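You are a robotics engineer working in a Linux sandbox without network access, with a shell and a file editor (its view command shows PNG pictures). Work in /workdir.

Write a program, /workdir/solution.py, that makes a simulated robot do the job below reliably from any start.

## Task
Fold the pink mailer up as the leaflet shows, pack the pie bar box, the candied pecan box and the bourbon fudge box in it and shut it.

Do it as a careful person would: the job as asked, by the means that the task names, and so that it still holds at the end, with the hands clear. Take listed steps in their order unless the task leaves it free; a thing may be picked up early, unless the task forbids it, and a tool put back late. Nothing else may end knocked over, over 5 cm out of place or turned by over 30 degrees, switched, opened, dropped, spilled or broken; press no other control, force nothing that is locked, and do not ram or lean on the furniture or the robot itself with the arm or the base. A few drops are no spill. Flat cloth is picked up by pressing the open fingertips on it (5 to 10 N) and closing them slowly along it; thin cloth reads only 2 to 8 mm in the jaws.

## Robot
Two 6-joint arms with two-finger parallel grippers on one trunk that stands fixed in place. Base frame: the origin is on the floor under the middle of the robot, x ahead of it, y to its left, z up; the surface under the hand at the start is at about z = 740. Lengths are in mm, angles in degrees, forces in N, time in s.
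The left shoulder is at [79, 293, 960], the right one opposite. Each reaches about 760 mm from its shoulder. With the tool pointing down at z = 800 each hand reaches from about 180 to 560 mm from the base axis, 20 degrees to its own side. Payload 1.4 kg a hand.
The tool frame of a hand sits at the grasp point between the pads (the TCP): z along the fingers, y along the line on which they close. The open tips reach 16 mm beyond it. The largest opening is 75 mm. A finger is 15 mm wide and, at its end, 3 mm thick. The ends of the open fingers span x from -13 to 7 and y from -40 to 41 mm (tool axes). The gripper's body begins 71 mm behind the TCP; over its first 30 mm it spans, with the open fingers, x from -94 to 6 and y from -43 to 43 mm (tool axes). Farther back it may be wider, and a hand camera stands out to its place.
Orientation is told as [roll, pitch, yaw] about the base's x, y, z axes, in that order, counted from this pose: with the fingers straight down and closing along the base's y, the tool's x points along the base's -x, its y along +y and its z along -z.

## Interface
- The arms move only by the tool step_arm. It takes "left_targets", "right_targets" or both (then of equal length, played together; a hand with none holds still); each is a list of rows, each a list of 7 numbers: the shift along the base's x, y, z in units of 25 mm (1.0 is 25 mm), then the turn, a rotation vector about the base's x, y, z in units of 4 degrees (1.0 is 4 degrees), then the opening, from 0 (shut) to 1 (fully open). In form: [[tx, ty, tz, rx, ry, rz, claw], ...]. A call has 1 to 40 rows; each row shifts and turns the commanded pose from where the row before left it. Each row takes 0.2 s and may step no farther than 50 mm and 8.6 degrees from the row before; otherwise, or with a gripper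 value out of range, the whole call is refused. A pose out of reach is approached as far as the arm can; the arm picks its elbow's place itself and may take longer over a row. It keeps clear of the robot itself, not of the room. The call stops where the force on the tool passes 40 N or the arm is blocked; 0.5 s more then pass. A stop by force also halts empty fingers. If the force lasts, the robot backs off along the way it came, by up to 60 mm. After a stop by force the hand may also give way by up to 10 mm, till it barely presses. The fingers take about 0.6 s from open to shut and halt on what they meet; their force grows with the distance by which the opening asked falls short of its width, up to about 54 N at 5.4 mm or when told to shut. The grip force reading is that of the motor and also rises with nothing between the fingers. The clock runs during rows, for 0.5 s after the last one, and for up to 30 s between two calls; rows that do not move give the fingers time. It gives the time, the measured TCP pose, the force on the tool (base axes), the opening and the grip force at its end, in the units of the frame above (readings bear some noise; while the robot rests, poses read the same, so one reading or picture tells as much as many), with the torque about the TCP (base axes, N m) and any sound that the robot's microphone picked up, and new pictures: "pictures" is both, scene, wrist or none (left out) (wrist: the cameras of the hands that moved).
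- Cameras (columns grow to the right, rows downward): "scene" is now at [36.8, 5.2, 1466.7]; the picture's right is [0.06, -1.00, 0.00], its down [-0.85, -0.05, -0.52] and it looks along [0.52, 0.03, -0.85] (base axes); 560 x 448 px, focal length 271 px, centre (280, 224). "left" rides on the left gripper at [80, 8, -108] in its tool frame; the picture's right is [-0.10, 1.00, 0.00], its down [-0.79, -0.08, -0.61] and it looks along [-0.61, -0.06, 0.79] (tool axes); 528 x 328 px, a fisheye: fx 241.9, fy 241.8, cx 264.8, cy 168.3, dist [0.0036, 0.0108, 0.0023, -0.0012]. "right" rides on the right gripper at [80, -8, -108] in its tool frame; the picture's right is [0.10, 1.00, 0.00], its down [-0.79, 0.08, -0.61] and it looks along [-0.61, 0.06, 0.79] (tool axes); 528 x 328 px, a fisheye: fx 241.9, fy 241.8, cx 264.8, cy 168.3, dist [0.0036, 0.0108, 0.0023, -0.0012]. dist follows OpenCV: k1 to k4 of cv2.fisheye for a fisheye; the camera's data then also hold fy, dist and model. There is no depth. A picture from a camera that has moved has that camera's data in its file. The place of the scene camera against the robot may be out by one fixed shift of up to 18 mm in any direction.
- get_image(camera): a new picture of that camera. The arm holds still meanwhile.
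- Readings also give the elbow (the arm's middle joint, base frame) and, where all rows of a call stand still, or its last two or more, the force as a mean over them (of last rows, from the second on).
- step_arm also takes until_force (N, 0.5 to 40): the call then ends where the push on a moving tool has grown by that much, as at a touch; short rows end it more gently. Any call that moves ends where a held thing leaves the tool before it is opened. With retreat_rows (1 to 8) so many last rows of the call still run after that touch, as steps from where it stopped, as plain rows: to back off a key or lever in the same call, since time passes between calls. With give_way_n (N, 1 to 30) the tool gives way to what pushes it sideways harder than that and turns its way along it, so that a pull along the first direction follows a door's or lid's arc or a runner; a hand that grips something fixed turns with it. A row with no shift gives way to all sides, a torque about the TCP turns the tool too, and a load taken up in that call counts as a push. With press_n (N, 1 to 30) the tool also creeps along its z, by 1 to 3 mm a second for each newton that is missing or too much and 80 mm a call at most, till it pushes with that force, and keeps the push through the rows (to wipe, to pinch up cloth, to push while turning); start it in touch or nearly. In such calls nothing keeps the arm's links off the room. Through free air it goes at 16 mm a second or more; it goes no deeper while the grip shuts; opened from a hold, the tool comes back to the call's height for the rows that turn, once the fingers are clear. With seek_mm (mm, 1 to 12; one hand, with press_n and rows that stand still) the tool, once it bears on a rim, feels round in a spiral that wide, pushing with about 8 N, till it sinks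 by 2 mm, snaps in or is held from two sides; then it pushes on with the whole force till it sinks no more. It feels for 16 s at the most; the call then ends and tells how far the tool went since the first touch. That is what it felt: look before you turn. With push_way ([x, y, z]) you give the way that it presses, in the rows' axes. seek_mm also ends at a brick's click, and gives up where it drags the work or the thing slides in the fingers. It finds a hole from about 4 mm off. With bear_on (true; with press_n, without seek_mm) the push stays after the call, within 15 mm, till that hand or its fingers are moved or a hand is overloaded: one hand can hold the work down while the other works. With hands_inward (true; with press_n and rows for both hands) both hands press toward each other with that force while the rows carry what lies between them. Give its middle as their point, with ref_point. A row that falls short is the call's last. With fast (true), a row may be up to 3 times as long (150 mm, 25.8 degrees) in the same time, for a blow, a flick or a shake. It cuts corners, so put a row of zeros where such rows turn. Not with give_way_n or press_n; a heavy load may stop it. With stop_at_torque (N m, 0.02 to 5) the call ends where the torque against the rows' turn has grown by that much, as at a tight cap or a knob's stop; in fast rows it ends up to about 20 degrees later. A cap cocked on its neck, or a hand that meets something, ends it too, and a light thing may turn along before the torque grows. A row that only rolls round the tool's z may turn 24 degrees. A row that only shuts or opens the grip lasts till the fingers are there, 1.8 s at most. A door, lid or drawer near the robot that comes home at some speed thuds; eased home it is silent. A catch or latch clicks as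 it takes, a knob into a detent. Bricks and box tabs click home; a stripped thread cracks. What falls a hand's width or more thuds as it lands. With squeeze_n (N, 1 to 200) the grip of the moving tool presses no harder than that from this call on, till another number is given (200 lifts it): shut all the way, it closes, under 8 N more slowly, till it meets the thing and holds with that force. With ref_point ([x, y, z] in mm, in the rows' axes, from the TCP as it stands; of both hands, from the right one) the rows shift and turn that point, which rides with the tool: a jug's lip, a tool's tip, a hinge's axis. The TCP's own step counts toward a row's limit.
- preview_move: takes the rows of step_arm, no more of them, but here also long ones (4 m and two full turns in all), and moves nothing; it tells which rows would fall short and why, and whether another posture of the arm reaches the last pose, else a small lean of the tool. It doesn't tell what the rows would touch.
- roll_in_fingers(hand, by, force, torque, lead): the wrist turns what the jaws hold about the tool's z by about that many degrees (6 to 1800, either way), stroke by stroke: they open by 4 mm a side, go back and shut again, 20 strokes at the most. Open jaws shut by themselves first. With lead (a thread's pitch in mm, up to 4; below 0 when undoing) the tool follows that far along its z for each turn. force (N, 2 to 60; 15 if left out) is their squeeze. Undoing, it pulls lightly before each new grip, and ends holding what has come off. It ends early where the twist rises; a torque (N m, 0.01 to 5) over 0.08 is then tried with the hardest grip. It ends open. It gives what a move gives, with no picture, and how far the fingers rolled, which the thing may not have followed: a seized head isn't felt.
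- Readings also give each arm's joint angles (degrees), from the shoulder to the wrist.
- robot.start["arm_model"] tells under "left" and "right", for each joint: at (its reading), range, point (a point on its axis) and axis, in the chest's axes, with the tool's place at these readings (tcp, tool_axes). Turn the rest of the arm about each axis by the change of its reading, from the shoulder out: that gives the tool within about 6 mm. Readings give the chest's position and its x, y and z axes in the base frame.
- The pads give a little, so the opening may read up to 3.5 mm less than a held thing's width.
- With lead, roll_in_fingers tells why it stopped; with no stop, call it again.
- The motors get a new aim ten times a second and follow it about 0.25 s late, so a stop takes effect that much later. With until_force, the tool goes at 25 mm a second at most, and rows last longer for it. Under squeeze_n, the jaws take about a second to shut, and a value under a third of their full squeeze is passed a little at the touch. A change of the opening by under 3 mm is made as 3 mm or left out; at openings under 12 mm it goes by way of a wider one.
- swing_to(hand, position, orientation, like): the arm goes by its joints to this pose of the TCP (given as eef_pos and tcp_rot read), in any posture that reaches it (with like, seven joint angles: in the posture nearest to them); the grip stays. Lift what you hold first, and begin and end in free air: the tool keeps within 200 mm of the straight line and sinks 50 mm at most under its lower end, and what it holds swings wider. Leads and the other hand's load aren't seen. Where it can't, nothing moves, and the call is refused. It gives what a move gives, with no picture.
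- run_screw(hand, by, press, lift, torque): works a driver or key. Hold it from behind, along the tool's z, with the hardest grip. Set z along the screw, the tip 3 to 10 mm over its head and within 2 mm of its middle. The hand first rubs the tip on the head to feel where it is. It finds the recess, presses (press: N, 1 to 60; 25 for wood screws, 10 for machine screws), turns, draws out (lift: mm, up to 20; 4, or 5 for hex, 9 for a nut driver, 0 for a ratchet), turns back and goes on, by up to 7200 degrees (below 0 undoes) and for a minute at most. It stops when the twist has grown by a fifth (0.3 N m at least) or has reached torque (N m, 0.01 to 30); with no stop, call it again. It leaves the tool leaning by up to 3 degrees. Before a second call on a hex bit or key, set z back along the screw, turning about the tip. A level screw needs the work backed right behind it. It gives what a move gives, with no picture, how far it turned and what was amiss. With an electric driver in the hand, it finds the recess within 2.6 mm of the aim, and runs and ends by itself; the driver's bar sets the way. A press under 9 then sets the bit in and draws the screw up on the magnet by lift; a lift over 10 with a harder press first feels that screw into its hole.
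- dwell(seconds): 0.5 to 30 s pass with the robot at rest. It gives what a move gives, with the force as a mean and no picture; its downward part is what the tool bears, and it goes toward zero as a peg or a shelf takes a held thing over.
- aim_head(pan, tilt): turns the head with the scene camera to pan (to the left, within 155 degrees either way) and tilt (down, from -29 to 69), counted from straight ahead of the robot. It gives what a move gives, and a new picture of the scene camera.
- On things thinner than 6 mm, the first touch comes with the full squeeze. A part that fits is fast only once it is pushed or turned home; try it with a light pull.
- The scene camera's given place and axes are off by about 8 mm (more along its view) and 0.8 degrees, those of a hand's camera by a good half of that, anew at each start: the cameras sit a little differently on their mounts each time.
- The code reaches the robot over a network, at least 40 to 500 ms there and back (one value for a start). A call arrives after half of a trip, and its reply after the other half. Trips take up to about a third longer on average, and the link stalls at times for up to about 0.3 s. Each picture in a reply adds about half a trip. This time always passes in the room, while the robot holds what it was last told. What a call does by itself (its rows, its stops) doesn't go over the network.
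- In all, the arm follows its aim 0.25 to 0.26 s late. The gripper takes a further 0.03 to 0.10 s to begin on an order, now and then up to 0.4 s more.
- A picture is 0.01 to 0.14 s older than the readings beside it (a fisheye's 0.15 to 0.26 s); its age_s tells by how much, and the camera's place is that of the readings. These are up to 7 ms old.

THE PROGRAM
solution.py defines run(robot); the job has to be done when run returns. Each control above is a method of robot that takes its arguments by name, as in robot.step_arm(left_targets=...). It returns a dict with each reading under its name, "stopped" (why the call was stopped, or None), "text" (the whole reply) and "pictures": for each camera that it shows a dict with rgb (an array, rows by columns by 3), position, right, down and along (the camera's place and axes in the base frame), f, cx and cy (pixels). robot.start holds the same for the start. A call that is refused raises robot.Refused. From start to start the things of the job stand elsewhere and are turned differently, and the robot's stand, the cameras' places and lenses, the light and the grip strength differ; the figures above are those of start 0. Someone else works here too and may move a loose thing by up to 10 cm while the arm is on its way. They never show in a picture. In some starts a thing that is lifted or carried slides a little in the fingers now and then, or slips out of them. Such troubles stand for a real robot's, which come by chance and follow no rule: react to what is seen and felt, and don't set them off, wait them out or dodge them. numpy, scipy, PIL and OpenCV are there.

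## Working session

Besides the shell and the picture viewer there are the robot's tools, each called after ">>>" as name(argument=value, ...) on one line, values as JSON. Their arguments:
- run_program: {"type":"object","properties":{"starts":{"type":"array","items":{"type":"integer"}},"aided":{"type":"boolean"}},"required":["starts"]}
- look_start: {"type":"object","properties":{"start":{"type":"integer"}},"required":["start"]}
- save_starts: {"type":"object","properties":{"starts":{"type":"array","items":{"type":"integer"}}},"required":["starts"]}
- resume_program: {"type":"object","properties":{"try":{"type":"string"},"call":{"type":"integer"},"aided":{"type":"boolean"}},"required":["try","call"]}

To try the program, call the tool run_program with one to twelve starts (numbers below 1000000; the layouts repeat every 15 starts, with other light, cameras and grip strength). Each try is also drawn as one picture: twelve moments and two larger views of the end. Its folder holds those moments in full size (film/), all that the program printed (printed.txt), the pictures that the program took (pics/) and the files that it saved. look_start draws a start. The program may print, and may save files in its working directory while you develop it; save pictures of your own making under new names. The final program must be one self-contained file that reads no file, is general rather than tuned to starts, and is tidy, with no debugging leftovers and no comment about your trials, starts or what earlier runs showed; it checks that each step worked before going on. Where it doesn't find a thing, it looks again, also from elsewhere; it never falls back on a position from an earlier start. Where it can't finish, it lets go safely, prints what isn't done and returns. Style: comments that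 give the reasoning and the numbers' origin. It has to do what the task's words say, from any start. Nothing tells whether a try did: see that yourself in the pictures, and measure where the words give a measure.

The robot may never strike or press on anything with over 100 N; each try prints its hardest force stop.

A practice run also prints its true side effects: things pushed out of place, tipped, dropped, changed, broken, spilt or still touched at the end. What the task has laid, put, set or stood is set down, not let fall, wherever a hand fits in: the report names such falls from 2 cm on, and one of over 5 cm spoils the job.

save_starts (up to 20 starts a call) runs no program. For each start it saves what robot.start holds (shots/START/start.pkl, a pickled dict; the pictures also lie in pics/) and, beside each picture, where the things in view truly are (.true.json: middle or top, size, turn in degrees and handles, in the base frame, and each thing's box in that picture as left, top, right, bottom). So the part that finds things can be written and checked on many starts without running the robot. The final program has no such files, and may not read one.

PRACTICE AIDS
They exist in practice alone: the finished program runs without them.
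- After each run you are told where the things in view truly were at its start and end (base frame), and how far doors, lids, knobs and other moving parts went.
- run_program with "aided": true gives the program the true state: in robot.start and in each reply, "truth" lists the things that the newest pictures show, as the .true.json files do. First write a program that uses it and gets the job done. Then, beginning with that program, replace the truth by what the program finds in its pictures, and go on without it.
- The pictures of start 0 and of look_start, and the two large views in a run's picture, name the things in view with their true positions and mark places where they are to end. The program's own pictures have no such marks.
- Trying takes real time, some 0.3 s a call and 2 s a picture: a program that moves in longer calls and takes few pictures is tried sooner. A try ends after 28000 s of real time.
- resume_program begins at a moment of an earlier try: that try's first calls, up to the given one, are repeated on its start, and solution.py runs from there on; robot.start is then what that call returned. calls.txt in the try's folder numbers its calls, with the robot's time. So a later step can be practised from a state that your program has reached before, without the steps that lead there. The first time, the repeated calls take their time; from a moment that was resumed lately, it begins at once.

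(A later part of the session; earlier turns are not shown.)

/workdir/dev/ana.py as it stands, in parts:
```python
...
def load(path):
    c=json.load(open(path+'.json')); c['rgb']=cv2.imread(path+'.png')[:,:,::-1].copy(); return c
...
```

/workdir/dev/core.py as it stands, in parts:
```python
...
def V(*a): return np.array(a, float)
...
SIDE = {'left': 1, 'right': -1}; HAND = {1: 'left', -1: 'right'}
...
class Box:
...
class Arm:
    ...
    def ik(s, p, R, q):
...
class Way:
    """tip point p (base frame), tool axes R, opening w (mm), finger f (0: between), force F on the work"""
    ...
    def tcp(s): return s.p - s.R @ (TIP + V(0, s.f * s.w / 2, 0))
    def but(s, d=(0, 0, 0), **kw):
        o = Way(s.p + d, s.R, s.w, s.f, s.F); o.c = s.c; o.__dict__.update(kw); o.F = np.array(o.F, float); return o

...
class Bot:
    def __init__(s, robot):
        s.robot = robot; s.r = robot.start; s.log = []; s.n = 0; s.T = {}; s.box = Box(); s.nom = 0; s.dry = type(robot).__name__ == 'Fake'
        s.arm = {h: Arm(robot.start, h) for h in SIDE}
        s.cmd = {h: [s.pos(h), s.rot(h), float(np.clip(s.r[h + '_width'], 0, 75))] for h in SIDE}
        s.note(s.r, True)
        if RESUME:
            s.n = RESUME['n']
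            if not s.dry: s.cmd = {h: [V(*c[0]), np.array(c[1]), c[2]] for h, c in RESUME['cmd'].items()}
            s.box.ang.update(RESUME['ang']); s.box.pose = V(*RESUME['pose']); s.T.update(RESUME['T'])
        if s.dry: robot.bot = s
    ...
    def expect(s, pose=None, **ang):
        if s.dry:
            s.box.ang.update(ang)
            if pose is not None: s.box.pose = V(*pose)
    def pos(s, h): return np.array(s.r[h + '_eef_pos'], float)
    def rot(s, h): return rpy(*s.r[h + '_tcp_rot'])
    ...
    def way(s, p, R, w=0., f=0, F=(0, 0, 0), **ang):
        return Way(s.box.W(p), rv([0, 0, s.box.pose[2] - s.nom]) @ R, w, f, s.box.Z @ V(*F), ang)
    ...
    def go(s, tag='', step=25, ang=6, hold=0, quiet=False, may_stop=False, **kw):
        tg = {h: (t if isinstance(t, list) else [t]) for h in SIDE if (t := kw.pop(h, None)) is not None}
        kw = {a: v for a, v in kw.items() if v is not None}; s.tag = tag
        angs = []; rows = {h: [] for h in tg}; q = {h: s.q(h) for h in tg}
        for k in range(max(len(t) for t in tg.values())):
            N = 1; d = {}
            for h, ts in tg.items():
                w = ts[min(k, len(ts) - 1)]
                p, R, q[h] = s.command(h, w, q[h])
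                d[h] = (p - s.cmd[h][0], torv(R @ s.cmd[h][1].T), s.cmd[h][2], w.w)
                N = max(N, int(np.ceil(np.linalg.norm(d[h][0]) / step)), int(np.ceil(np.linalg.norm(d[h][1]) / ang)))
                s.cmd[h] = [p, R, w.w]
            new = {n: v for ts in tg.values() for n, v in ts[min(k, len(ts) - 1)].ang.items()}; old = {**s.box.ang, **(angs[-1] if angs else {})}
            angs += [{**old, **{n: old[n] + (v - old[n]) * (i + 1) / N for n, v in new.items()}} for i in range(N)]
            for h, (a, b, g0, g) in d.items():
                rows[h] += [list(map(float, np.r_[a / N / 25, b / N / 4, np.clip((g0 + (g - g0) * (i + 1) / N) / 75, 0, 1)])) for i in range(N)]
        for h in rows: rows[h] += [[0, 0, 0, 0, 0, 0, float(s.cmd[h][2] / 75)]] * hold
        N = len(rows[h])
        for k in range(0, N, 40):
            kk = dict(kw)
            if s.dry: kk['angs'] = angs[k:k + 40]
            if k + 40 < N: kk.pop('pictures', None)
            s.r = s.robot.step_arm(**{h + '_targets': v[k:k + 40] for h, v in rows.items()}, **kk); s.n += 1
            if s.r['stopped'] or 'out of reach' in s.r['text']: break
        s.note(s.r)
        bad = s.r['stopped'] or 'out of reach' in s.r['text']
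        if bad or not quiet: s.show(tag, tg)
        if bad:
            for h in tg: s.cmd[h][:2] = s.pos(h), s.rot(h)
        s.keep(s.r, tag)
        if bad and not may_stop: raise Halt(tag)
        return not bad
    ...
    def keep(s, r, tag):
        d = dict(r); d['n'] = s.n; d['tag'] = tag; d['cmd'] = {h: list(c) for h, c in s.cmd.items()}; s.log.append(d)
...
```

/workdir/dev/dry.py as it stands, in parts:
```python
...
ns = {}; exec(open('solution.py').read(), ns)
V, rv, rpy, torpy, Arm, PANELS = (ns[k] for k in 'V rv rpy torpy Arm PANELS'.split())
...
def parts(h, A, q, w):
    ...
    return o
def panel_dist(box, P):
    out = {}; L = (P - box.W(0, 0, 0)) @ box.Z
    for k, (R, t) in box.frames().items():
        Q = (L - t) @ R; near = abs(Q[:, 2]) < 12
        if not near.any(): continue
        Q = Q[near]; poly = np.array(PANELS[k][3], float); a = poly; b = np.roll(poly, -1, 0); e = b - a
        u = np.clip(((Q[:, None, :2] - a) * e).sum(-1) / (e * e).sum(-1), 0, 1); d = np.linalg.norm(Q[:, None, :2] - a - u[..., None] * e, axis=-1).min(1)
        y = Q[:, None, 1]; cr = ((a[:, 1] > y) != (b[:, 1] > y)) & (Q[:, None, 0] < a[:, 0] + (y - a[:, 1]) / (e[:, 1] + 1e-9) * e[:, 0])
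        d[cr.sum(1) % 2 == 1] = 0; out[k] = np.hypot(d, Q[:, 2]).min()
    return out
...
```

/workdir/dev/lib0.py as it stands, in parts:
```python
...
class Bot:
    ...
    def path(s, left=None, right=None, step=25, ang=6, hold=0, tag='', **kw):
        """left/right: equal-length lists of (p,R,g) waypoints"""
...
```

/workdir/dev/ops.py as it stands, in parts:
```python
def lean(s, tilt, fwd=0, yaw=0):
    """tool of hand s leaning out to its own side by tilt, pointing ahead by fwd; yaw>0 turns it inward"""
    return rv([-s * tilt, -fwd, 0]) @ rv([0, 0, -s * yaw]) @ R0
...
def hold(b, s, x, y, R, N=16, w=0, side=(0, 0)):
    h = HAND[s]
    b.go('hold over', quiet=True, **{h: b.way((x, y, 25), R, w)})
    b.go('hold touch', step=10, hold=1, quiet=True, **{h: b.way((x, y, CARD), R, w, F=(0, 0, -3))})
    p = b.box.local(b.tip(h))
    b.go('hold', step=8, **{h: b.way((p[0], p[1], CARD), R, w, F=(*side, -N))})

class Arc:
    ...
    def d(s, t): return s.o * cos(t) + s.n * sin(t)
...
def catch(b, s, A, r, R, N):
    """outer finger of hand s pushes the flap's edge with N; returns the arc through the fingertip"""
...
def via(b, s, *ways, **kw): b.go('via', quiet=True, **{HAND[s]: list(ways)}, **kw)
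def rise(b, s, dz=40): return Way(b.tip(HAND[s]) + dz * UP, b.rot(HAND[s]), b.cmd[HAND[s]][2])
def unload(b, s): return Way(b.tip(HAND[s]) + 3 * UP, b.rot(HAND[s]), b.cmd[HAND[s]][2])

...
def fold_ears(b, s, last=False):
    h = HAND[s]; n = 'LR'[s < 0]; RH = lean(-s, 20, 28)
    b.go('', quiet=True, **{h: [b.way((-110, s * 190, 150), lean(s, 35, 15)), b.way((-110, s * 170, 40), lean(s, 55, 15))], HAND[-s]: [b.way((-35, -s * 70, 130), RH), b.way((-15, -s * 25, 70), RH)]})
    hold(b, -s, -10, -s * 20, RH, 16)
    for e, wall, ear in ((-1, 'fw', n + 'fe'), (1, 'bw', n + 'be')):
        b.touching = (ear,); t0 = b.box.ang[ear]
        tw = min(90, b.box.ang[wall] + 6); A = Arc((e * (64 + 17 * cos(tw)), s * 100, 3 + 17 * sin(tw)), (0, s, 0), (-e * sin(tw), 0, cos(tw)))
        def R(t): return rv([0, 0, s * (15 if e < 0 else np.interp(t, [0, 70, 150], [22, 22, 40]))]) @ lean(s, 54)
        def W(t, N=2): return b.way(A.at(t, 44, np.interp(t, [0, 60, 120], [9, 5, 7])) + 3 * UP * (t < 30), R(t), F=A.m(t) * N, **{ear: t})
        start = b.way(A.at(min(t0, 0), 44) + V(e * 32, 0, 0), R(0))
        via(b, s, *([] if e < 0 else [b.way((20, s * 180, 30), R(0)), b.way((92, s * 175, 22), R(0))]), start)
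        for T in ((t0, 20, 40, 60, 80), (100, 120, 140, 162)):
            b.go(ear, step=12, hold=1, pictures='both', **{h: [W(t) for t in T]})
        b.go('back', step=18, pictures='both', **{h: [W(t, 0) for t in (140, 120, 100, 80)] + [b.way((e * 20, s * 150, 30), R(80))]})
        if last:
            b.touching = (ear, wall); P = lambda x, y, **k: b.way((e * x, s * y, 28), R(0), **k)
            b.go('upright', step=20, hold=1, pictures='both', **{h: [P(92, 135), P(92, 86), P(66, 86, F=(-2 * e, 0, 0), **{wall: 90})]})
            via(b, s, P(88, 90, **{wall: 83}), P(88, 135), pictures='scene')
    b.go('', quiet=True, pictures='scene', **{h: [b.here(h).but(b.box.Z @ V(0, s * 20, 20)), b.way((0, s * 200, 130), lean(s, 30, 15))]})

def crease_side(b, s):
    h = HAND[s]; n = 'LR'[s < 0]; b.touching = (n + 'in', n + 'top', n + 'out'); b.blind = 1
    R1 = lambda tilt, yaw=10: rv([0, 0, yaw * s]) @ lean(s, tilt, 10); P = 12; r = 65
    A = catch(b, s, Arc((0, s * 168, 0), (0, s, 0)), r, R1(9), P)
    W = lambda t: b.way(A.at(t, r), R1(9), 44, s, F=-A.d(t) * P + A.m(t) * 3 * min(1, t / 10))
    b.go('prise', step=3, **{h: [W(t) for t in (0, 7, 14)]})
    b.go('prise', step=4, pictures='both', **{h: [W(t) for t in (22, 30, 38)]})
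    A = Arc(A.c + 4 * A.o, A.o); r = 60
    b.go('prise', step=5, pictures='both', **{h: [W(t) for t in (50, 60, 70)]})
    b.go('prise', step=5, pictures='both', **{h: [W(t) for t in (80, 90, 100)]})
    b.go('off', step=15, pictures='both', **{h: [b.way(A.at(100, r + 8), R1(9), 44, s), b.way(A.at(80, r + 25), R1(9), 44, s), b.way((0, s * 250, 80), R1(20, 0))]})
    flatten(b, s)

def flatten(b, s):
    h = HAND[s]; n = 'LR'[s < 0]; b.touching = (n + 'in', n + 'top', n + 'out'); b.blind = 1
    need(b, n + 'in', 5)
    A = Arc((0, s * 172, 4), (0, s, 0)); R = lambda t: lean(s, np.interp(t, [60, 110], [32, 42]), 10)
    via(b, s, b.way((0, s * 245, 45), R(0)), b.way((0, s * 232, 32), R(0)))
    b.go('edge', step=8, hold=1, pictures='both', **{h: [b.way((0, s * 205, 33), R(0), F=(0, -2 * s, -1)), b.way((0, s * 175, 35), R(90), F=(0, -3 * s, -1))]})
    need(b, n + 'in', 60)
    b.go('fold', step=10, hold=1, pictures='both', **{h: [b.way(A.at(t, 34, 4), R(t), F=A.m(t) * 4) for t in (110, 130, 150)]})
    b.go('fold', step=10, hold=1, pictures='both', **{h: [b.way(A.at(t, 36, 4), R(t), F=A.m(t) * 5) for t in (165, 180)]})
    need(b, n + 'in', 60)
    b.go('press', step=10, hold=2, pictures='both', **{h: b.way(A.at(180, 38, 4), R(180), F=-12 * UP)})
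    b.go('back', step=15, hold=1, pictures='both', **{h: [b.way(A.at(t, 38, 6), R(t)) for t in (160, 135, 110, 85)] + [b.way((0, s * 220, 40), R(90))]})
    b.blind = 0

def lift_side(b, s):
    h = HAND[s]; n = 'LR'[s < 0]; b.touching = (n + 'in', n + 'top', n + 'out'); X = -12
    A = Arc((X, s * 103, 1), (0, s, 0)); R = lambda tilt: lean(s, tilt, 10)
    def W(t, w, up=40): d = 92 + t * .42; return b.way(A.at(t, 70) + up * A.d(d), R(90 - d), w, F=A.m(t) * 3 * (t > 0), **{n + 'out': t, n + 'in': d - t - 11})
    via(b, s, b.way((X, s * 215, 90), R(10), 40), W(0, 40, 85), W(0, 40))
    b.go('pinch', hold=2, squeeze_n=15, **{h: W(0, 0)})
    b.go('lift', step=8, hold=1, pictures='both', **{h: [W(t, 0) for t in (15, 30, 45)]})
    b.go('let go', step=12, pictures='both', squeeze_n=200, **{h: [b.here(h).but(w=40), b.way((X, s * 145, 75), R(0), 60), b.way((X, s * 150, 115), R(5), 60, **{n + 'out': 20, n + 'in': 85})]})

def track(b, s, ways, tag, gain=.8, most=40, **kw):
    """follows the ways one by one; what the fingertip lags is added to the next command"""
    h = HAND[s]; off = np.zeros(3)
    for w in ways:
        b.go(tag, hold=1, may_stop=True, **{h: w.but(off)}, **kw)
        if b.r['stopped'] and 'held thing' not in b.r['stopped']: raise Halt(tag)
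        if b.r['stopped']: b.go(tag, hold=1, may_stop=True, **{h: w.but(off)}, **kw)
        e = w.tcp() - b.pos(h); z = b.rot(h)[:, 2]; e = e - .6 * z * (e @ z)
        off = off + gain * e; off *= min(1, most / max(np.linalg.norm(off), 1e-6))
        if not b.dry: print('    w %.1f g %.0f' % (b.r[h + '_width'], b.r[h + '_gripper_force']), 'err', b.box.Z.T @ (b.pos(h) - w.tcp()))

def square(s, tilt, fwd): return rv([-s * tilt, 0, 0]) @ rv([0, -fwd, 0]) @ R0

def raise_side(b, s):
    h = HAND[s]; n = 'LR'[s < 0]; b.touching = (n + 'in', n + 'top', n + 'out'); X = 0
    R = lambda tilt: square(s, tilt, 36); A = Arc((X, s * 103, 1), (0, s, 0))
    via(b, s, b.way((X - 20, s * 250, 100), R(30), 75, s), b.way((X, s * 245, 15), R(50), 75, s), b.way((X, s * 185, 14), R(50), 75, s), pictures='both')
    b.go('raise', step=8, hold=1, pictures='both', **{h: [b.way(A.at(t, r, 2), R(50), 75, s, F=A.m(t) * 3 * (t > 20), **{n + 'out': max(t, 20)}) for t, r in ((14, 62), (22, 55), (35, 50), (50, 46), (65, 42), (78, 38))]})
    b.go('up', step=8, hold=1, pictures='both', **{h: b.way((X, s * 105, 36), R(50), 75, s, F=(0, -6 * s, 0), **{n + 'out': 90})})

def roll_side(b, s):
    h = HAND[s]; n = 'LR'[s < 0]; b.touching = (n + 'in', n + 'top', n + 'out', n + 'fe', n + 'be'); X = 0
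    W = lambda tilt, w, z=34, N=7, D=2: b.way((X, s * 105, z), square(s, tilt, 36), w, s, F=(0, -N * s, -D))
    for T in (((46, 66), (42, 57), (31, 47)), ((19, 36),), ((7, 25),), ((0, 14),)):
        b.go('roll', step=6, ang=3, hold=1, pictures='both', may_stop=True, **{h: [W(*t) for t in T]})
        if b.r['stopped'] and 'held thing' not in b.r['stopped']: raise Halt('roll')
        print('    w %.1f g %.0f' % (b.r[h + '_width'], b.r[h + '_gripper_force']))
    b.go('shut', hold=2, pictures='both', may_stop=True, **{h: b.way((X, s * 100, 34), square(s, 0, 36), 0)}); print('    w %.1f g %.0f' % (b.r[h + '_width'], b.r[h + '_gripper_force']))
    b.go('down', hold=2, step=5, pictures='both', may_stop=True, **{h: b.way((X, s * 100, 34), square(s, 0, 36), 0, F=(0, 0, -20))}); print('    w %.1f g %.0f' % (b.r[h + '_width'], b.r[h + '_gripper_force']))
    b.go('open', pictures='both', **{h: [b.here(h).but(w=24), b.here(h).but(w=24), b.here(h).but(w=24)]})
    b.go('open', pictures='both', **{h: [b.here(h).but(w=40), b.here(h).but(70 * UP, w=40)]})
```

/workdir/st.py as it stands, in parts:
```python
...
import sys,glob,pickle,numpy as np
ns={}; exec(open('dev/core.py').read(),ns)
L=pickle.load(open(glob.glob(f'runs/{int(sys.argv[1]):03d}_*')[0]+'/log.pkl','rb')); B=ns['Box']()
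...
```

```bash
cd /workdir; python3 - <<'E'
s=open('dev/core.py').read()
s=s.replace("s.n = 0; s.T = {};","s.n = 0; s.T = {}; s.last = {}; s.clicks = 0;")
s=s.replace("        angs = []; rows =","        seg = []; s.last.update({h: t[-1] for h, t in tg.items()})\n        angs = []; rows =")
s=s.replace("            for h, (a, b, g0, g) in d.items():","            seg += [k] * N\n            for h, (a, b, g0, g) in d.items():")
s=s.replace("            if s.r['stopped'] or 'out of reach' in s.r['text']: break\n","            s.clicks += s.r['text'].count('click')\n            if s.r['stopped'] or 'out of reach' in s.r['text']: break\n")
s=s.replace("""            for h in tg: s.cmd[h][:2] = s.pos(h), s.rot(h)
        s.keep(s.r, tag)
""","""            for h in (SIDE if s.r['stopped'] else tg): s.cmd[h][:2] = s.pos(h), s.rot(h)
        s.keep(s.r, tag)
        if 'held thing' in (s.r['stopped'] or ''):
            k = seg[min(len(seg) - 1, k + int(s.r['stopped'].split('row ')[1].split()[0]) - 1)]
            rest = {h: t[min(k, len(t) - 1):] for h, t in tg.items()}
            return s.go(tag, step, ang, hold, quiet, may_stop, **{**s.last, **rest}, **kw)
""")
open('dev/core.py','w').write(s)
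s=open('dev/ops.py').read()
i=s.index("def roll_side")
s=s[:i]+'''def roll_side(b, s):
    h = HAND[s]; n = 'LR'[s < 0]; b.touching = (n + 'in', n + 'top', n + 'out', n + 'fe', n + 'be'); X = 0
    W = lambda tilt, w, z=34, N=7, D=2: b.way((X, s * 105, z), square(s, tilt, 36), w, s, F=(0, -N * s, -D))
    for T in (((46, 66), (42, 57), (31, 47)), ((19, 36), (7, 25), (0, 14))):
        b.go('roll', step=6, ang=3, hold=1, pictures='both', **{h: [W(*t) for t in T]})
        print('    w %.1f g %.0f' % (b.r[h + '_width'], b.r[h + '_gripper_force']))
    b.go('shut', hold=2, pictures='both', **{h: b.way((X, s * 100, 34), square(s, 0, 36), 8, F=(0, -3 * s, 0))}); print('    w %.1f g %.0f' % (b.r[h + '_width'], b.r[h + '_gripper_force']))

def press_side(b, s):
    h = HAND[s]; n = 'LR'[s < 0]; b.blind = 1; b.clicks = 0
    W = lambda x, z, D=0, S=0, w=12: b.way((x, s * 99.5, z), square(s, 0, 50), w, F=(S * D, -3 * s, -D)).but(c=V(9, 0, -78))
    def go(tag, *w): b.go(tag, step=5, ang=3, hold=1, pictures='both', **{h: list(w)}); print('    w %.1f g %.0f' % (b.r[h + '_width'], b.r[h + '_gripper_force']), b.r[h + '_tcp_rot'])
    go('down', W(28, 36), W(28, 26, 5))
    go('load', W(28, 25, 14))
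    for k, D in enumerate((18, 21, 24, 24, 27, 27)):
        go('slide', W(26 + 6 * (-1) ** k, 24, D, .25 * (-1) ** k))
        if b.clicks: break
    b.go('off', step=12, pictures='both', **{h: [W(26, 34), W(26, 34, w=36), W(10, 110, w=36)]}); b.blind = 0

def fold_side(b, s):
    n = 'LR'[s < 0]
    crease_side(b, s); b.expect(**{n + 'in': 87, n + 'top': 11}); lift_side(b, s); raise_side(b, s); roll_side(b, s); press_side(b, s); b.expect(**{n + 'in': 90, n + 'top': 90, n + 'out': 90})
'''
open('dev/ops.py','w').write(s)
E
cat > dev/e24.py <<'E'
def job(b):
    RH = lean(-1, 20, 28)
    via(b, 1, unload(b, 1), b.way((-35, 50, 120), lean(1, 20, 28)), b.way((-20, 240, 110), lean(1, 9, 10), 44, 1))
    via(b, -1, b.way((-35, -70, 130), RH), b.way((-15, -25, 70), RH))
    hold(b, -1, -10, -20, RH, 16)
    fold_side(b, 1)
E
./mk e24 10 046 129 | grep -v '^    w'
```

```text
  ! 130 via l finger-fw 1@0; l body-fw 1@0; l body-Lfe 4@0 /13
  ! 132 hold over r wrist-tuck 1@1 /2
  ! 133 hold touch r body-Rtop 5@2; r body-Rin 5@2; r body-fw 6@2 /4
  ! 149 via r body-fw 6@0; r body-Rtop 5@0; r body-Rin 5@0; r wrist-tuck 4@0; l body-Lwing 0@8; l finger-Lwing 1@8 /9
  ! 151 lift l wrist-tuck 0@5; l body-lid 0@8; l finger-lid 2@8; l body-tuck 2@8 /10
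  ! 152 let go l finger-lid 1@0 /9
  ! 155 up l tip-Lfe 0@1; l tip-Lbe 3@1 /3
time 81
```

```bash
cd /workdir; python3 - <<'E'
s=open('dev/ops.py').read()
s=s.replace("A = catch(b, s, Arc((0, s * 168, 0), (0, s, 0)), r, R1(9), P)","A = catch(b, s, Arc((-25, s * 168, 0), (0, s, 0)), r, R1(9), P)")
s=s.replace("b.way((0, s * 250, 80), R1(20, 0))","b.way((-25, s * 250, 80), R1(20, 0))")
i=s.index('def flatten'); j=s.index('def lift_side'); k=s.index('def track')
f=s[i:j].replace("(0, s * 172, 4)","(-10, s * 172, 4)").replace("b.way((0, s *","b.way((-10, s *").replace("[32, 42]), 10)","[32, 42]), 22)")
l=s[j:k].replace("lean(s, tilt, 10)","square(s, tilt, 30)").replace("X = -12","X = -8")
s=s[:i]+f+l+s[k:]
s=s.replace("(n + 'in', n + 'top', n + 'out'); b.blind = 1","(n + 'in', n + 'top', n + 'out')")
open('dev/ops.py','w').write(s)
E
cat > dev/e24.py <<'E'
def job(b):
    RH = lean(-1, 15, 33)
    via(b, 1, unload(b, 1), rise(b, 1, 30), b.way((-35, 50, 120), lean(1, 20, 33)), b.way((-20, 240, 110), lean(1, 9, 10), 44, 1))
    via(b, -1, b.way((-35, -60, 130), RH), b.way((-15, -12, 70), RH))
    hold(b, -1, 0, -10, RH, 16)
    fold_side(b, 1)
E
./mk e24 10 046 129 | grep -v '^    w'
```

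```text
  ! 130 via l finger-fw 1@0; l body-fw 1@0; l body-Lfe 4@0 /14
  ! 132 hold over r wrist-tuck 1@1 /2
  ! 133 hold touch r body-fw 8@2 /4
  ! 140 prise l body-Lwing 6@8 /9
  ! 151 lift ARMS 8@7 /10
  ! 155 up l tip-Lfe 0@1; l tip-Lbe 3@1 /3
  ! 157 roll ARMS 15@11 /13
  ! 161 slide ARMS 28@0 /2
  ! 163 slide ARMS 28@2 /4
  ! 165 slide ARMS 28@2 /4
time 81
```

```bash
cd /workdir; sed -i 's/RH = lean(-1, 15, 33)/RH = lean(-1, 20, 30)/; s/hold(b, -1, 0, -10, RH, 16)/hold(b, -1, -10, -18, RH, 16)/' dev/e24.py; sed -i 's/d = 92 + t \* .42/d = 92 + t * .3/' dev/ops.py; ./mk e24 10 046 129 | grep -v '^    w'
```

```text
  ! 130 via l finger-fw 1@0; l body-fw 1@0; l body-Lfe 4@0 /14
  ! 132 hold over r wrist-tuck 0@1 /2
  ! 133 hold touch r body-fw 3@2; r body-Rtop 6@2; r body-Rin 7@2 /4
  ! 140 prise l body-Lwing 6@8 /9
  ! 155 up l tip-Lfe 0@1; l tip-Lbe 3@1 /3
time 81
```

>>> resume_program(try="046_start10", call=129, aided=true)

```text
start 10: the program ran to its end; ended at 327 s after 8 calls; force stops 1, the hardest at 40 N; side effects: pie box is still touched; picture: runs/047_start10/film.png
truly, at the start (base frame, mm): pink mailer middle [403.0, 2.0, 741.0], turned -95.0 degrees; pie bar box middle [452.0, 451.0, 750.0], turned -39.0 degrees; pink mailer inside top [407.0, 2.0, 743.0], turned -95.0 degrees; candied pecan box middle [526.0, 282.0, 750.0], turned -170.0 degrees; bourbon fudge box middle [488.0, -385.0, 750.0], turned -78.0 degrees; pink mailer left front ear middle [320.0, 139.0, 741.0], turned to -0.0 degrees (shut 90.0, open 0.0); pink mailer left inner wall middle [421.0, 206.0, 741.0], turned to 0.0 degrees (shut 90.0, open 0.0); pink mailer left wall top middle [418.0, 171.0, 741.0], turned to 0.0 degrees (shut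 90.0, open 0.0); pink mailer left outer wall middle [415.0, 137.0, 741.0], turned to 0.0 degrees (shut 90.0, open 0.0); pink mailer right front ear middle [297.0, -117.0, 741.0], turned to -0.0 degrees (shut 90.0, open 0.0); pink mailer front wall middle [308.0, 11.0, 741.0], turned to 0.0 degrees (shut 90.0, open 0.0); pink mailer left back ear middle [508.0, 122.0, 741.0], turned to 0.0 degrees (shut 90.0, open 0.0); pink mailer right outer wall middle [390.0, -132.0, 741.0], turned to 0.0 degrees (shut 90.0, open 0.0); pink mailer right wall top middle [387.0, -167.0, 741.0], turned to 0.0 degrees (shut 90.0, open 0.0); pink mailer right inner wall middle [384.0, -201.0, 741.0], turned to 0.0 degrees (shut 90.0, open 0.0); pink mailer back wall middle [498.0, -7.0, 741.0], turned to -0.0 degrees (shut 90.0, open 0.0)
truly, at the end (base frame, mm): pink mailer middle [460.0, 16.0, 741.0], turned -78.0 degrees; pie bar box middle [452.0, 451.0, 750.0], turned -39.0 degrees; pink mailer inside top [464.0, 17.0, 743.0], turned -78.0 degrees; candied pecan box middle [510.0, 316.0, 750.0], turned 177.0 degrees; bourbon fudge box middle [488.0, -385.0, 750.0], turned -78.0 degrees; pink mailer front wall middle [397.0, 2.0, 773.0], turned to 89.1 degrees (shut 90.0, open 0.0); pink mailer left back ear middle [473.0, 127.0, 773.0], turned to 78.8 degrees (shut 90.0, open 0.0); pink mailer right inner wall middle [480.0, -78.0, 774.0], turned to 90.1 degrees (shut 90.0, open 0.0); pink mailer right outer wall middle [482.0, -85.0, 773.0], turned to 89.6 degrees (shut 90.0, open 0.0); pink mailer left outer wall middle [431.0, 148.0, 742.0], turned to 0.0 degrees (shut 90.0, open 0.0); pink mailer left wall top middle [423.0, 182.0, 742.0], turned to 0.0 degrees (shut 90.0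, open 0.0); pink mailer left front ear middle [403.0, 109.0, 772.0], turned to 83.7 degrees (shut 90.0, open 0.0); pink mailer left lid wing middle [503.0, 144.0, 868.0], turned to 0.1 degrees (shut 90.0, open 0.0); pink mailer right wall top middle [481.0, -82.0, 805.0], turned to 89.2 degrees (shut 90.0, open 0.0); pink mailer left inner wall middle [416.0, 215.0, 742.0], turned to -0.0 degrees (shut 90.0, open 0.0); pink mailer back wall middle [523.0, 30.0, 773.0], turned to 88.3 degrees (shut 90.0, open 0.0)
truly, parts that move: pink mailer left front ear turns from 90 (shut) to 0 (open) degrees: -0 at the start, -0 to 83.8 on the way, 83.7 at the end; pink mailer left inner wall turns from 90 (shut) to 0 (open) degrees: 0 at the start, 0 to 0 on the way, -0 at the end; pink mailer left wall top turns from 90 (shut) to 0 (open) degrees: 0 at the start, 0 to 0 on the way, 0 at the end; pink mailer left outer wall turns from 90 (shut) to 0 (open) degrees: 0 at the start, 0 to 0.2 on the way, 0 at the end; pink mailer right front ear turns from 90 (shut) to 0 (open) degrees: -0 at the start, -0 to 90.1 on the way, 89.6 at the end; pink mailer front wall turns from 90 (shut) to 0 (open) degrees: 0 at the start, 0 to 89.1 on the way, 89.1 at the end; pink mailer left back ear turns from 90 (shut) to 0 (open) degrees: 0 at the start, 0 to 78.9 on the way, 78.8 at the end; pink mailer right outer wall turns from 90 (shut) to 0 (open) degrees: 0 at the start, 0 to 90.5 on the way, 89.6 at the end
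134 hold r[-25,-22,-0]F[-3,-4,29] M460,16,12 Lbe=79 Lfe=84 Rfe=90 Rin=90 Rout=90 Rtop=89 bw=88 fw=89
136 edge touch l[9,190,31]F[-3,0,0] M460,16,12 Lbe=79 Lfe=84 Rfe=90 Rin=90 Rout=90 Rtop=89 bw=88 fw=89
137 edge push l[17,142,63]F[-0,0,1] M460,16,12 Lbe=79 Lfe=84 Rfe=90 Rin=90 Rout=90 Rtop=89 bw=88 fw=89
   z0 25.7 off -71.0 dz 28.3
HALT no catch
```

```bash
cd /workdir; sed -i "s/    RH = lean(-1, 20, 30)/    RH = lean(-1, 20, 30); b.cmd['left'][:2] = b.pos('left'), b.rot('left')/" dev/e24.py; ./mk e24 10 046 129 | grep -v '^    w' | tail -1
```

```text
time 81
```

>>> resume_program(try="046_start10", call=129, aided=true)

```text
start 10: the program ran to its end; ended at 319 s after 4 calls; force stops 1, the hardest at 40 N; side effects: pie box is still touched; picture: runs/048_start10/film.png
truly, at the start (base frame, mm): pink mailer middle [403.0, 2.0, 741.0], turned -95.0 degrees; pie bar box middle [452.0, 451.0, 750.0], turned -39.0 degrees; pink mailer inside top [407.0, 2.0, 743.0], turned -95.0 degrees; candied pecan box middle [526.0, 282.0, 750.0], turned -170.0 degrees; bourbon fudge box middle [488.0, -385.0, 750.0], turned -78.0 degrees; pink mailer left front ear middle [320.0, 139.0, 741.0], turned to -0.0 degrees (shut 90.0, open 0.0); pink mailer left inner wall middle [421.0, 206.0, 741.0], turned to 0.0 degrees (shut 90.0, open 0.0); pink mailer left wall top middle [418.0, 171.0, 741.0], turned to 0.0 degrees (shut 90.0, open 0.0); pink mailer left outer wall middle [415.0, 137.0, 741.0], turned to 0.0 degrees (shut 90.0, open 0.0); pink mailer right front ear middle [297.0, -117.0, 741.0], turned to -0.0 degrees (shut 90.0, open 0.0); pink mailer front wall middle [308.0, 11.0, 741.0], turned to 0.0 degrees (shut 90.0, open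 0.0); pink mailer left back ear middle [508.0, 122.0, 741.0], turned to 0.0 degrees (shut 90.0, open 0.0); pink mailer right outer wall middle [390.0, -132.0, 741.0], turned to 0.0 degrees (shut 90.0, open 0.0); pink mailer right wall top middle [387.0, -167.0, 741.0], turned to 0.0 degrees (shut 90.0, open 0.0); pink mailer right inner wall middle [384.0, -201.0, 741.0], turned to 0.0 degrees (shut 90.0, open 0.0); pink mailer back wall middle [498.0, -7.0, 741.0], turned to -0.0 degrees (shut 90.0, open 0.0)
truly, at the end (base frame, mm): pink mailer middle [460.0, 14.0, 741.0], turned -77.0 degrees; pie bar box middle [452.0, 451.0, 750.0], turned -39.0 degrees; pink mailer inside top [464.0, 15.0, 743.0], turned -77.0 degrees; candied pecan box middle [510.0, 316.0, 750.0], turned 177.0 degrees; bourbon fudge box middle [488.0, -385.0, 750.0], turned -78.0 degrees; pink mailer front wall middle [398.0, 0.0, 773.0], turned to 89.1 degrees (shut 90.0, open 0.0); pink mailer right inner wall middle [482.0, -80.0, 774.0], turned to 89.9 degrees (shut 90.0, open 0.0); pink mailer right outer wall middle [484.0, -86.0, 773.0], turned to 89.6 degrees (shut 90.0, open 0.0); pink mailer right wall top middle [483.0, -83.0, 805.0], turned to 89.4 degrees (shut 90.0, open 0.0); pink mailer back wall middle [524.0, 29.0, 773.0], turned to 88.1 degrees (shut 90.0, open 0.0); pink mailer left inner wall middle [414.0, 213.0, 742.0], turned to -0.0 degrees (shut 90.0, open 0.0); pink mailer left front ear middle [402.0, 107.0, 772.0], turned to 83.7 degrees (shut 90.0, open 0.0); pink mailer left wall top middle [422.0, 180.0, 742.0], turned to 0.0 degrees (shut 90.0, open 0.0); pink mailer left lid wing middle [502.0, 143.0, 868.0], turned to 0.1 degrees (shut 90.0, open 0.0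); pink mailer lid middle [528.0, 30.0, 867.0], turned to -1.3 degrees (shut 90.0, open 0.0); pink mailer left back ear middle [472.0, 125.0, 773.0], turned to 78.8 degrees (shut 90.0, open 0.0)
truly, parts that move: pink mailer left front ear turns from 90 (shut) to 0 (open) degrees: -0 at the start, -0 to 83.7 on the way, 83.7 at the end; pink mailer left inner wall turns from 90 (shut) to 0 (open) degrees: 0 at the start, 0 to 0 on the way, -0 at the end; pink mailer left wall top turns from 90 (shut) to 0 (open) degrees: 0 at the start, 0 to 0 on the way, 0 at the end; pink mailer left outer wall turns from 90 (shut) to 0 (open) degrees: 0 at the start, 0 to 0.1 on the way, 0.1 at the end; pink mailer right front ear turns from 90 (shut) to 0 (open) degrees: -0 at the start, -0 to 89.6 on the way, 89.6 at the end; pink mailer front wall turns from 90 (shut) to 0 (open) degrees: 0 at the start, 0 to 89.1 on the way, 89.1 at the end; pink mailer left back ear turns from 90 (shut) to 0 (open) degrees: 0 at the start, 0 to 78.9 on the way, 78.8 at the end; pink mailer right outer wall turns from 90 (shut) to 0 (open) degrees: 0 at the start, 0 to 89.6 on the way, 89.6 at the end
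133 hold touch r[-18,-17,12]F[0,-0,1] M460,14,13 Lbe=79 Lfe=84 Rfe=90 Rin=90 Rout=90 Rtop=89 bw=88 fw=89 stopped in row 4 (right hand): the force on the tool passed its limit at 40 N (the readings are from after the stop); the commande
HALT hold touch
```

```bash
cd /workdir; cat > dev/srch.py <<'E'
import sys; sys.path.insert(0,'dev'); sys.argv=sys.argv[:1]
import itertools, pickle, numpy as np
import dry; from dry import *
globals().update({k:v for k,v in ns.items() if not k.startswith('__')})
st=pickle.load(open('shots/10/start.pkl','rb')); A={h:Arm(st,h) for h in SIDE}
Q0={h:np.array(st[h+'_joint angles'])[A[h].use] for h in SIDE}
def cloud(h,way):
    q,e=A[h].ik(way.tcp(),way.R,Q0[h])
    if e>1: q,e=A[h].ik(way.tcp(),way.R,q)
    m=(np.minimum(q-A[h].lim[:,0],A[h].lim[:,1]-q)-V(0,0,15,0,0,0)).min()
    return parts(h,A[h],q,way.w),(m if e<1 else -99),q
def clear(box,P,skip=('tip',),ign=('base',)):
    best=(99,'')
    for k,Q in P.items():
        if k in skip: continue
        for pn,d in panel_dist(box,Q).items():
            if pn not in ign: best=min(best,(d,k+'-'+pn))
    return best
E
sed -i 's/near = abs(Q\[:, 2\]) < 12/near = abs(Q[:, 2]) < NEAR/; s/^def panel_dist/NEAR = 12\ndef panel_dist/' dev/dry.py
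cat > tmp/s1.py <<'E'
exec(open('dev/srch.py').read()); dry.NEAR=25
box=Box(435,0,0); box.ang.update(fw=90,bw=89,tuck=55,Rfe=90,Rbe=90,Lfe=85,Lbe=85,Rin=90,Rtop=90,Rout=90)
other=[Way(box.W(28,99,24),square(1,0,50),12),Way(box.W(0,100,34),square(1,0,36),14),Way(box.W(-8,140,90),square(1,-15,30),0),Way(box.W(0,105,34),square(1,46,36),66,1),Way(box.W(-25,158,60),rv([0,0,10])@lean(1,9,10),44,1),Way(box.W(0,70,20),rv([0,0,40])@lean(1,54),0)]
O=cKDTree(np.vstack([np.vstack(list(cloud('left',w)[0].values()))[::3] for w in other]))
res=[]
for x,y,tilt,fwd,yaw in itertools.product((-10,0,10),(-15,0,15),(20,30,40),(0,10,20),(45,70,90)):
    P,m,q=cloud('right',Way(box.W(x,y,3),lean(-1,tilt,fwd,yaw)))
    if m<5: continue
    c=clear(box,P); d=O.query(np.vstack(list(P.values()))[::3],distance_upper_bound=80)[0].min()
    res.append((min(c[0],d-22),x,y,tilt,fwd,yaw,c,round(min(d,99)),q.round()))
res.sort(key=lambda r:-r[0])
for r in res[:14]: print(r)
E
time python3 tmp/s1.py
```

```text
(np.float64(0.7902451580396286), 0, -15, 30, 10, 90, (np.float64(0.7902451580396286), 'wrist-tuck'), 23, array([ 34.,  42., 104.,   8.,  71., -51.]))
(np.float64(0.5034637320617352), 10, 0, 40, 20, 90, (np.float64(0.5034637320617352), 'wrist-tuck'), 25, array([ 34.,  41., 117., -18.,  70., -48.]))
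(np.float64(0.4302927270613275), 0, -15, 30, 20, 45, (np.float64(0.4302927270613275), 'wrist-tuck'), 25, array([ 33.,  41., 109.,  -4.,  76.,  -8.]))
(np.float64(0.4214871127142172), -10, 0, 40, 0, 70, (np.float64(0.4214871127142172), 'wrist-lid'), 23, array([ 30.,  47.,  96.,  14.,  56., -34.]))
(np.float64(0.3012070422931252), 10, -15, 40, 20, 90, (np.float64(0.3012070422931252), 'wrist-tuck'), 39, array([ 32.,  40., 119., -19.,  69., -50.]))
(np.float64(0.2364234116229648), 0, 0, 40, 10, 90, (np.float64(0.2364234116229648), 'wrist-tuck'), 27, array([ 32.,  42., 109.,  -4.,  63., -50.]))
(np.float64(0.2332961387957059), 10, -15, 40, 20, 70, (np.float64(0.2332961387957059), 'wrist-tuck'), 36, array([ 31.,  40., 116., -16.,  68., -31.]))
(np.float64(0.21533228846433314), 0, -15, 40, 0, 90, (np.float64(0.21533228846433314), 'wrist-tuck'), 43, array([ 28.,  45.,  99.,  14.,  56., -55.]))
(np.float64(0.20350643411512503), -10, -15, 40, 0, 90, (np.float64(0.20350643411512503), 'wrist-tuck'), 43, array([ 29.,  44., 102.,  12.,  56., -54.]))
(np.float64(0.2008788639951608), 10, 0, 40, 10, 90, (np.float64(0.2008788639951608), 'wrist-tuck'), 27, array([ 32.,  43., 107.,  -2.,  63., -50.]))
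(np.float64(0.18231096595491134), 0, -15, 40, 10, 90, (np.float64(0.18231096595491134), 'wrist-tuck'), 42, array([ 31.,  41., 111.,  -4.,  62., -51.]))
(np.float64(0.169806228824436), 10, 0, 40, 0, 90, (np.float64(0.169806228824436), 'wrist-tuck'), 28, array([ 29.,  48.,  94.,  15.,  56., -54.]))
(np.float64(0.16865197527320044), 10, -15, 30, 10, 90, (np.float64(0.16865197527320044), 'wrist-tuck'), 23, array([ 34.,  43., 102.,   9.,  71., -52.]))
(np.float64(0.16801596030404597), 0, -15, 40, 20, 70, (np.float64(0.16801596030404597), 'body-fw'), 37, array([ 32.,  39., 118., -18.,  68., -30.]))
real	0m15.001s
user	0m14.642s
sys	0m0.213s
```

```bash
cd /workdir; cut -c1-170 runs/041_start10/printed.txt | head -48
```

```text
30 hold l[-90,-14,2]F[2,-1,14] M391,30,-88 lid=5 tuck=56
32 rock r[64,-16,204]F[2,-2,-3] M391,55,-87,t47 Rout=-4 bw=11 fw=46 lid=17 tuck=55
33 rock back r[309,-16,52]F[-1,-0,-1] M394,35,-86,t9 Rout=2 fw=9 lid=9 tuck=55
38 hold r[13,-14,5]F[2,-3,20] M396,37,-86 fw=15 lid=6
40 crank l[-30,23,59]F[-0,3,1] M396,37,-86 fw=107 lid=6
41 crank l[-17,22,36]F[-2,3,10] M396,37,-86 Lfe=-14 Rfe=-14 fw=142 lid=6
42 press l[-13,20,26]F[2,-1,15] M396,37,-86 Lfe=-46 Rfe=-46 fw=152 lid=6
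43 ease l[-16,23,28]F[2,-3,6] M396,37,-86 Lfe=-50 Rfe=-50 fw=152 lid=6
45 crank58 r[160,-2,139]F[3,-2,-2] M395,46,-86 Lfe=-55 Rfe=-55 bw=41 fw=155 lid=23 tuck=55
46 crank82 r[79,-2,91]F[-1,-3,2] M395,46,-86 Lfe=-56 Rfe=-56 bw=76 fw=156 lid=15 tuck=55
47 crank120 r[35,0,54]F[-2,-3,4] M395,46,-86 Lfe=-56 Rfe=-56 bw=118 fw=156 lid=7 tuck=55
48 crank152 r[17,-1,39]F[2,-7,18] M395,46,-86 Lbe=-5 Lfe=-57 Rbe=-5 Rfe=-57 bw=140 fw=156 lid=-17 tuck=41
49 leave l[-212,7,99]F[-0,-2,-2] M395,46,-85 Lbe=-19 Rbe=-19 Rfe=-31 bw=145 fw=93 tuck=44
50 press r[14,-4,26]F[1,-6,28] M395,46,-85 Lbe=-30 Lfe=-31 Rbe=-30 Rfe=-31 bw=150 fw=93 tuck=44
51 back r[131,1,95]F[1,0,-1] M395,50,-86 Lbe=-13 Lfe=-31 Rbe=-13 Rfe=-31 bw=85 fw=93 tuck=44
54 pinch l[-58,61,40]F[2,-1,0] M399,49,-81 Lbe=-13 Lfe=-31 Rfe=-31 bw=84 fw=95 tuck=44
55 turn l[-62,55,41]F[1,-1,1] M404,40,-18,t1 Lbe=-13 Lfe=-31 Rbe=-13 Rfe=-31 bw=82 fw=96 tuck=44
58 pinch r[-67,-64,40]F[-0,-2,1] M408,41,-17,t1 Lfe=-31 Rbe=-13 Rfe=-31 bw=81 fw=94
59 turn r[-62,-65,41]F[-2,0,-1] M427,5,1,t2 Lfe=-31 Rbe=-13 Rfe=-31 bw=80 fw=95
64 hold r[-20,-24,3]F[-3,-4,26] M429,7,1 Lfe=-31 Rbe=-13 Rfe=-31 bw=79 fw=93
66 Lfe l[-26,113,24]F[-2,1,1] M431,6,1 Lbe=-13 Lfe=70 Rbe=-13 Rfe=-31 bw=79 fw=92
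67 Lfe l[-51,60,20]F[2,1,-3] M431,6,1 Lbe=-13 Lfe=163 Rbe=-13 Rfe=-31 bw=79 fw=84
68 back l[-22,151,29]F[-1,-1,-1] M431,6,1 Lbe=-13 Lfe=84 Rbe=-13 Rfe=-31 bw=79 fw=84
70 Lbe l[19,112,25]F[3,2,-2] M431,6,1 Lbe=77 Lfe=84 Rbe=-13 Rfe=-31 bw=85 fw=84
71 Lbe l[47,62,26]F[-2,1,2] M431,6,1 Lbe=154 Lfe=84 Rbe=-13 Rfe=-31 bw=71 fw=84
72 back l[19,151,27]F[1,-1,-3] M431,6,1 Lbe=79 Lfe=84 Rbe=-13 Rfe=-31 bw=71 fw=84
78 hold l[-22,27,4]F[-2,5,24] M435,3,1 Lbe=79 Lfe=84 Rfe=-31 bw=71 fw=84
80 Rfe r[-29,-115,24]F[-1,-2,2] M439,8,2 Lbe=79 Lfe=84 Rbe=-13 Rfe=70 bw=72 fw=88
81 Rfe r[-50,-57,22]F[4,-0,-2] M439,8,2 Lbe=79 Lfe=84 Rbe=-13 Rfe=166 bw=72 fw=86
82 back r[-20,-148,30]F[0,-0,-2] M439,8,2 Lbe=79 Lfe=84 Rbe=-13 Rfe=85 bw=72 fw=86
83 upright r[-80,-83,32]F[-10,-8,5] M440,8,2 Lbe=79 Lfe=84 Rbe=-13 Rfe=85 bw=72 fw=92
86 Rbe r[24,-109,29]F[3,-2,-2] M440,8,2 Lbe=79 Lfe=84 Rbe=82 Rfe=85 bw=82 fw=92
87 Rbe r[50,-58,28]F[-3,-2,2] M440,8,2 Lbe=79 Lfe=84 Rbe=163 Rfe=85 bw=72 fw=92
88 back r[22,-148,30]F[-1,0,-2] M440,8,2 Lbe=79 Lfe=84 Rbe=84 Rfe=85 bw=72 fw=92
89 upright r[73,-86,28]F[1,-1,-1] M440,8,2 Lbe=79 Lfe=84 Rbe=84 Rfe=85 Rwing=-12 bw=92 fw=92
93 edge touch r[-0,-220,4]F[3,-1,8] M440,8,2 Lbe=79 Lfe=84 Rbe=84 Rfe=85 bw=79 fw=92 lid=-3
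94 edge push r[-1,-206,4]F[-0,-11,10] M440,8,2 Lbe=79 Lfe=84 Rbe=84 Rfe=85 bw=79 fw=92 lid=-3
   z0 2.0 off -5.3 dz -1.6
95 prise r[1,-204,19]F[-0,-12,-0] M440,8,2 Lbe=79 Lfe=84 Rbe=84 Rfe=85 Rin=6 Rtop=6 bw=79 fw=92 lid=-3
96 prise r[0,-193,43]F[0,-12,4] M440,8,2 Lbe=79 Lfe=84 Rbe=84 Rfe=85 Rin=23 Rtop=14 bw=79 fw=92
97 prise r[1,-151,59]F[-4,-4,1] M440,8,2 Lbe=79 Lfe=84 Rbe=84 Rfe=85 Rin=70 Rout=4 Rtop=13 bw=79 fw=92
98 prise r[-0,-139,59]F[-3,-4,2] M440,8,2 Lbe=79 Lfe=84 Rbe=84 Rfe=85 Rin=82 Rout=5 Rtop=13 bw=79 fw=92
99 off r[1,-247,82]F[0,-0,2] M440,8,2 Lbe=79 Lfe=84 Rbe=84 Rfe=85 Rin=40 bw=79 fw=91
101 edge r[-0,-173,36]F[-1,-4,2] M440,8,2 Lbe=79 Lfe=84 Rbe=84 Rfe=85 Rin=77 Rout=4 Rtop=9 bw=79 fw=91
102 fold r[-0,-146,22]F[-0,-4,2] M440,8,2 Lbe=79 Lfe=84 Rbe=84 Rfe=85 Rin=139 Rtop=10 bw=79 fw=91
103 fold r[-1,-139,8]F[-1,-6,11] M440,8,2 Lbe=79 Lfe=84 Rbe=84 Rfe=85 Rin=154 Rtop=26 bw=79 fw=91
104 press r[-1,-140,6]F[1,-9,18] M440,8,2 Lbe=79 Lfe=84 Rbe=84 Rfe=85 Rin=154 Rtop=26 bw=79 fw=91
105 back r[0,-218,41]F[2,0,-0] M440,8,2 Lbe=79 Lfe=84 Rbe=84 Rfe=85 Rin=87 Rtop=11 bw=79 fw=91 lid=-3
```

```bash
cd /workdir; cat > dev/e24.py <<'E'
def job(b):
    b.cmd['left'][:2] = b.pos('left'), b.rot('left')
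    RH = lean(-1, 20, 20); R = lean(1, 15, 42); b.blind = 1
    b.go('lid back', left=[rise(b, 1, 30), b.way((-10, 40, 85), R), b.way((50, 40, 105), R), b.way((100, 40, 125), R), b.way((145, 40, 112), R)], step=15, hold=5, pictures='both')
    b.go('lid back', left=[b.way((90, 40, 130), R), b.way((20, 100, 130), R), b.way((-25, 240, 110), lean(1, 9, 10), 44, 1)], pictures='both'); b.blind = 0; b.expect(lid=-28)
    b.go('off', step=12, pictures='both', right=[b.way((20, -99, 32), square(-1, 0, 48), 12), b.way((20, -99, 32), square(-1, 0, 48), 36), b.way((10, -99, 110), square(-1, 0, 40), 36)])
    via(b, -1, b.way((-10, -50, 120), RH), b.way((0, -18, 70), RH))
    hold(b, -1, 0, -15, RH, 16)
    fold_side(b, 1)
E
./mk e24 10 046 125 | grep -v '^    w'
```

```text
  ! 128 off r tip-Rbe 2@0; r tip-Rout 0@0; r finger-Rfe 2@0; r finger-Rbe 3@0; r finger-Rout 0@0; r finger-Rtop 0@0; r body-Rfe 4@0; r body-Rout 0@0; r body-Rtop 0@0; r body-Rin 1@0; r tip-Rin 3@1; r finger-Rin 3@1 /10
  ! 153 up l tip-Lfe 0@1; l tip-Lbe 3@1 /3
time 88
```

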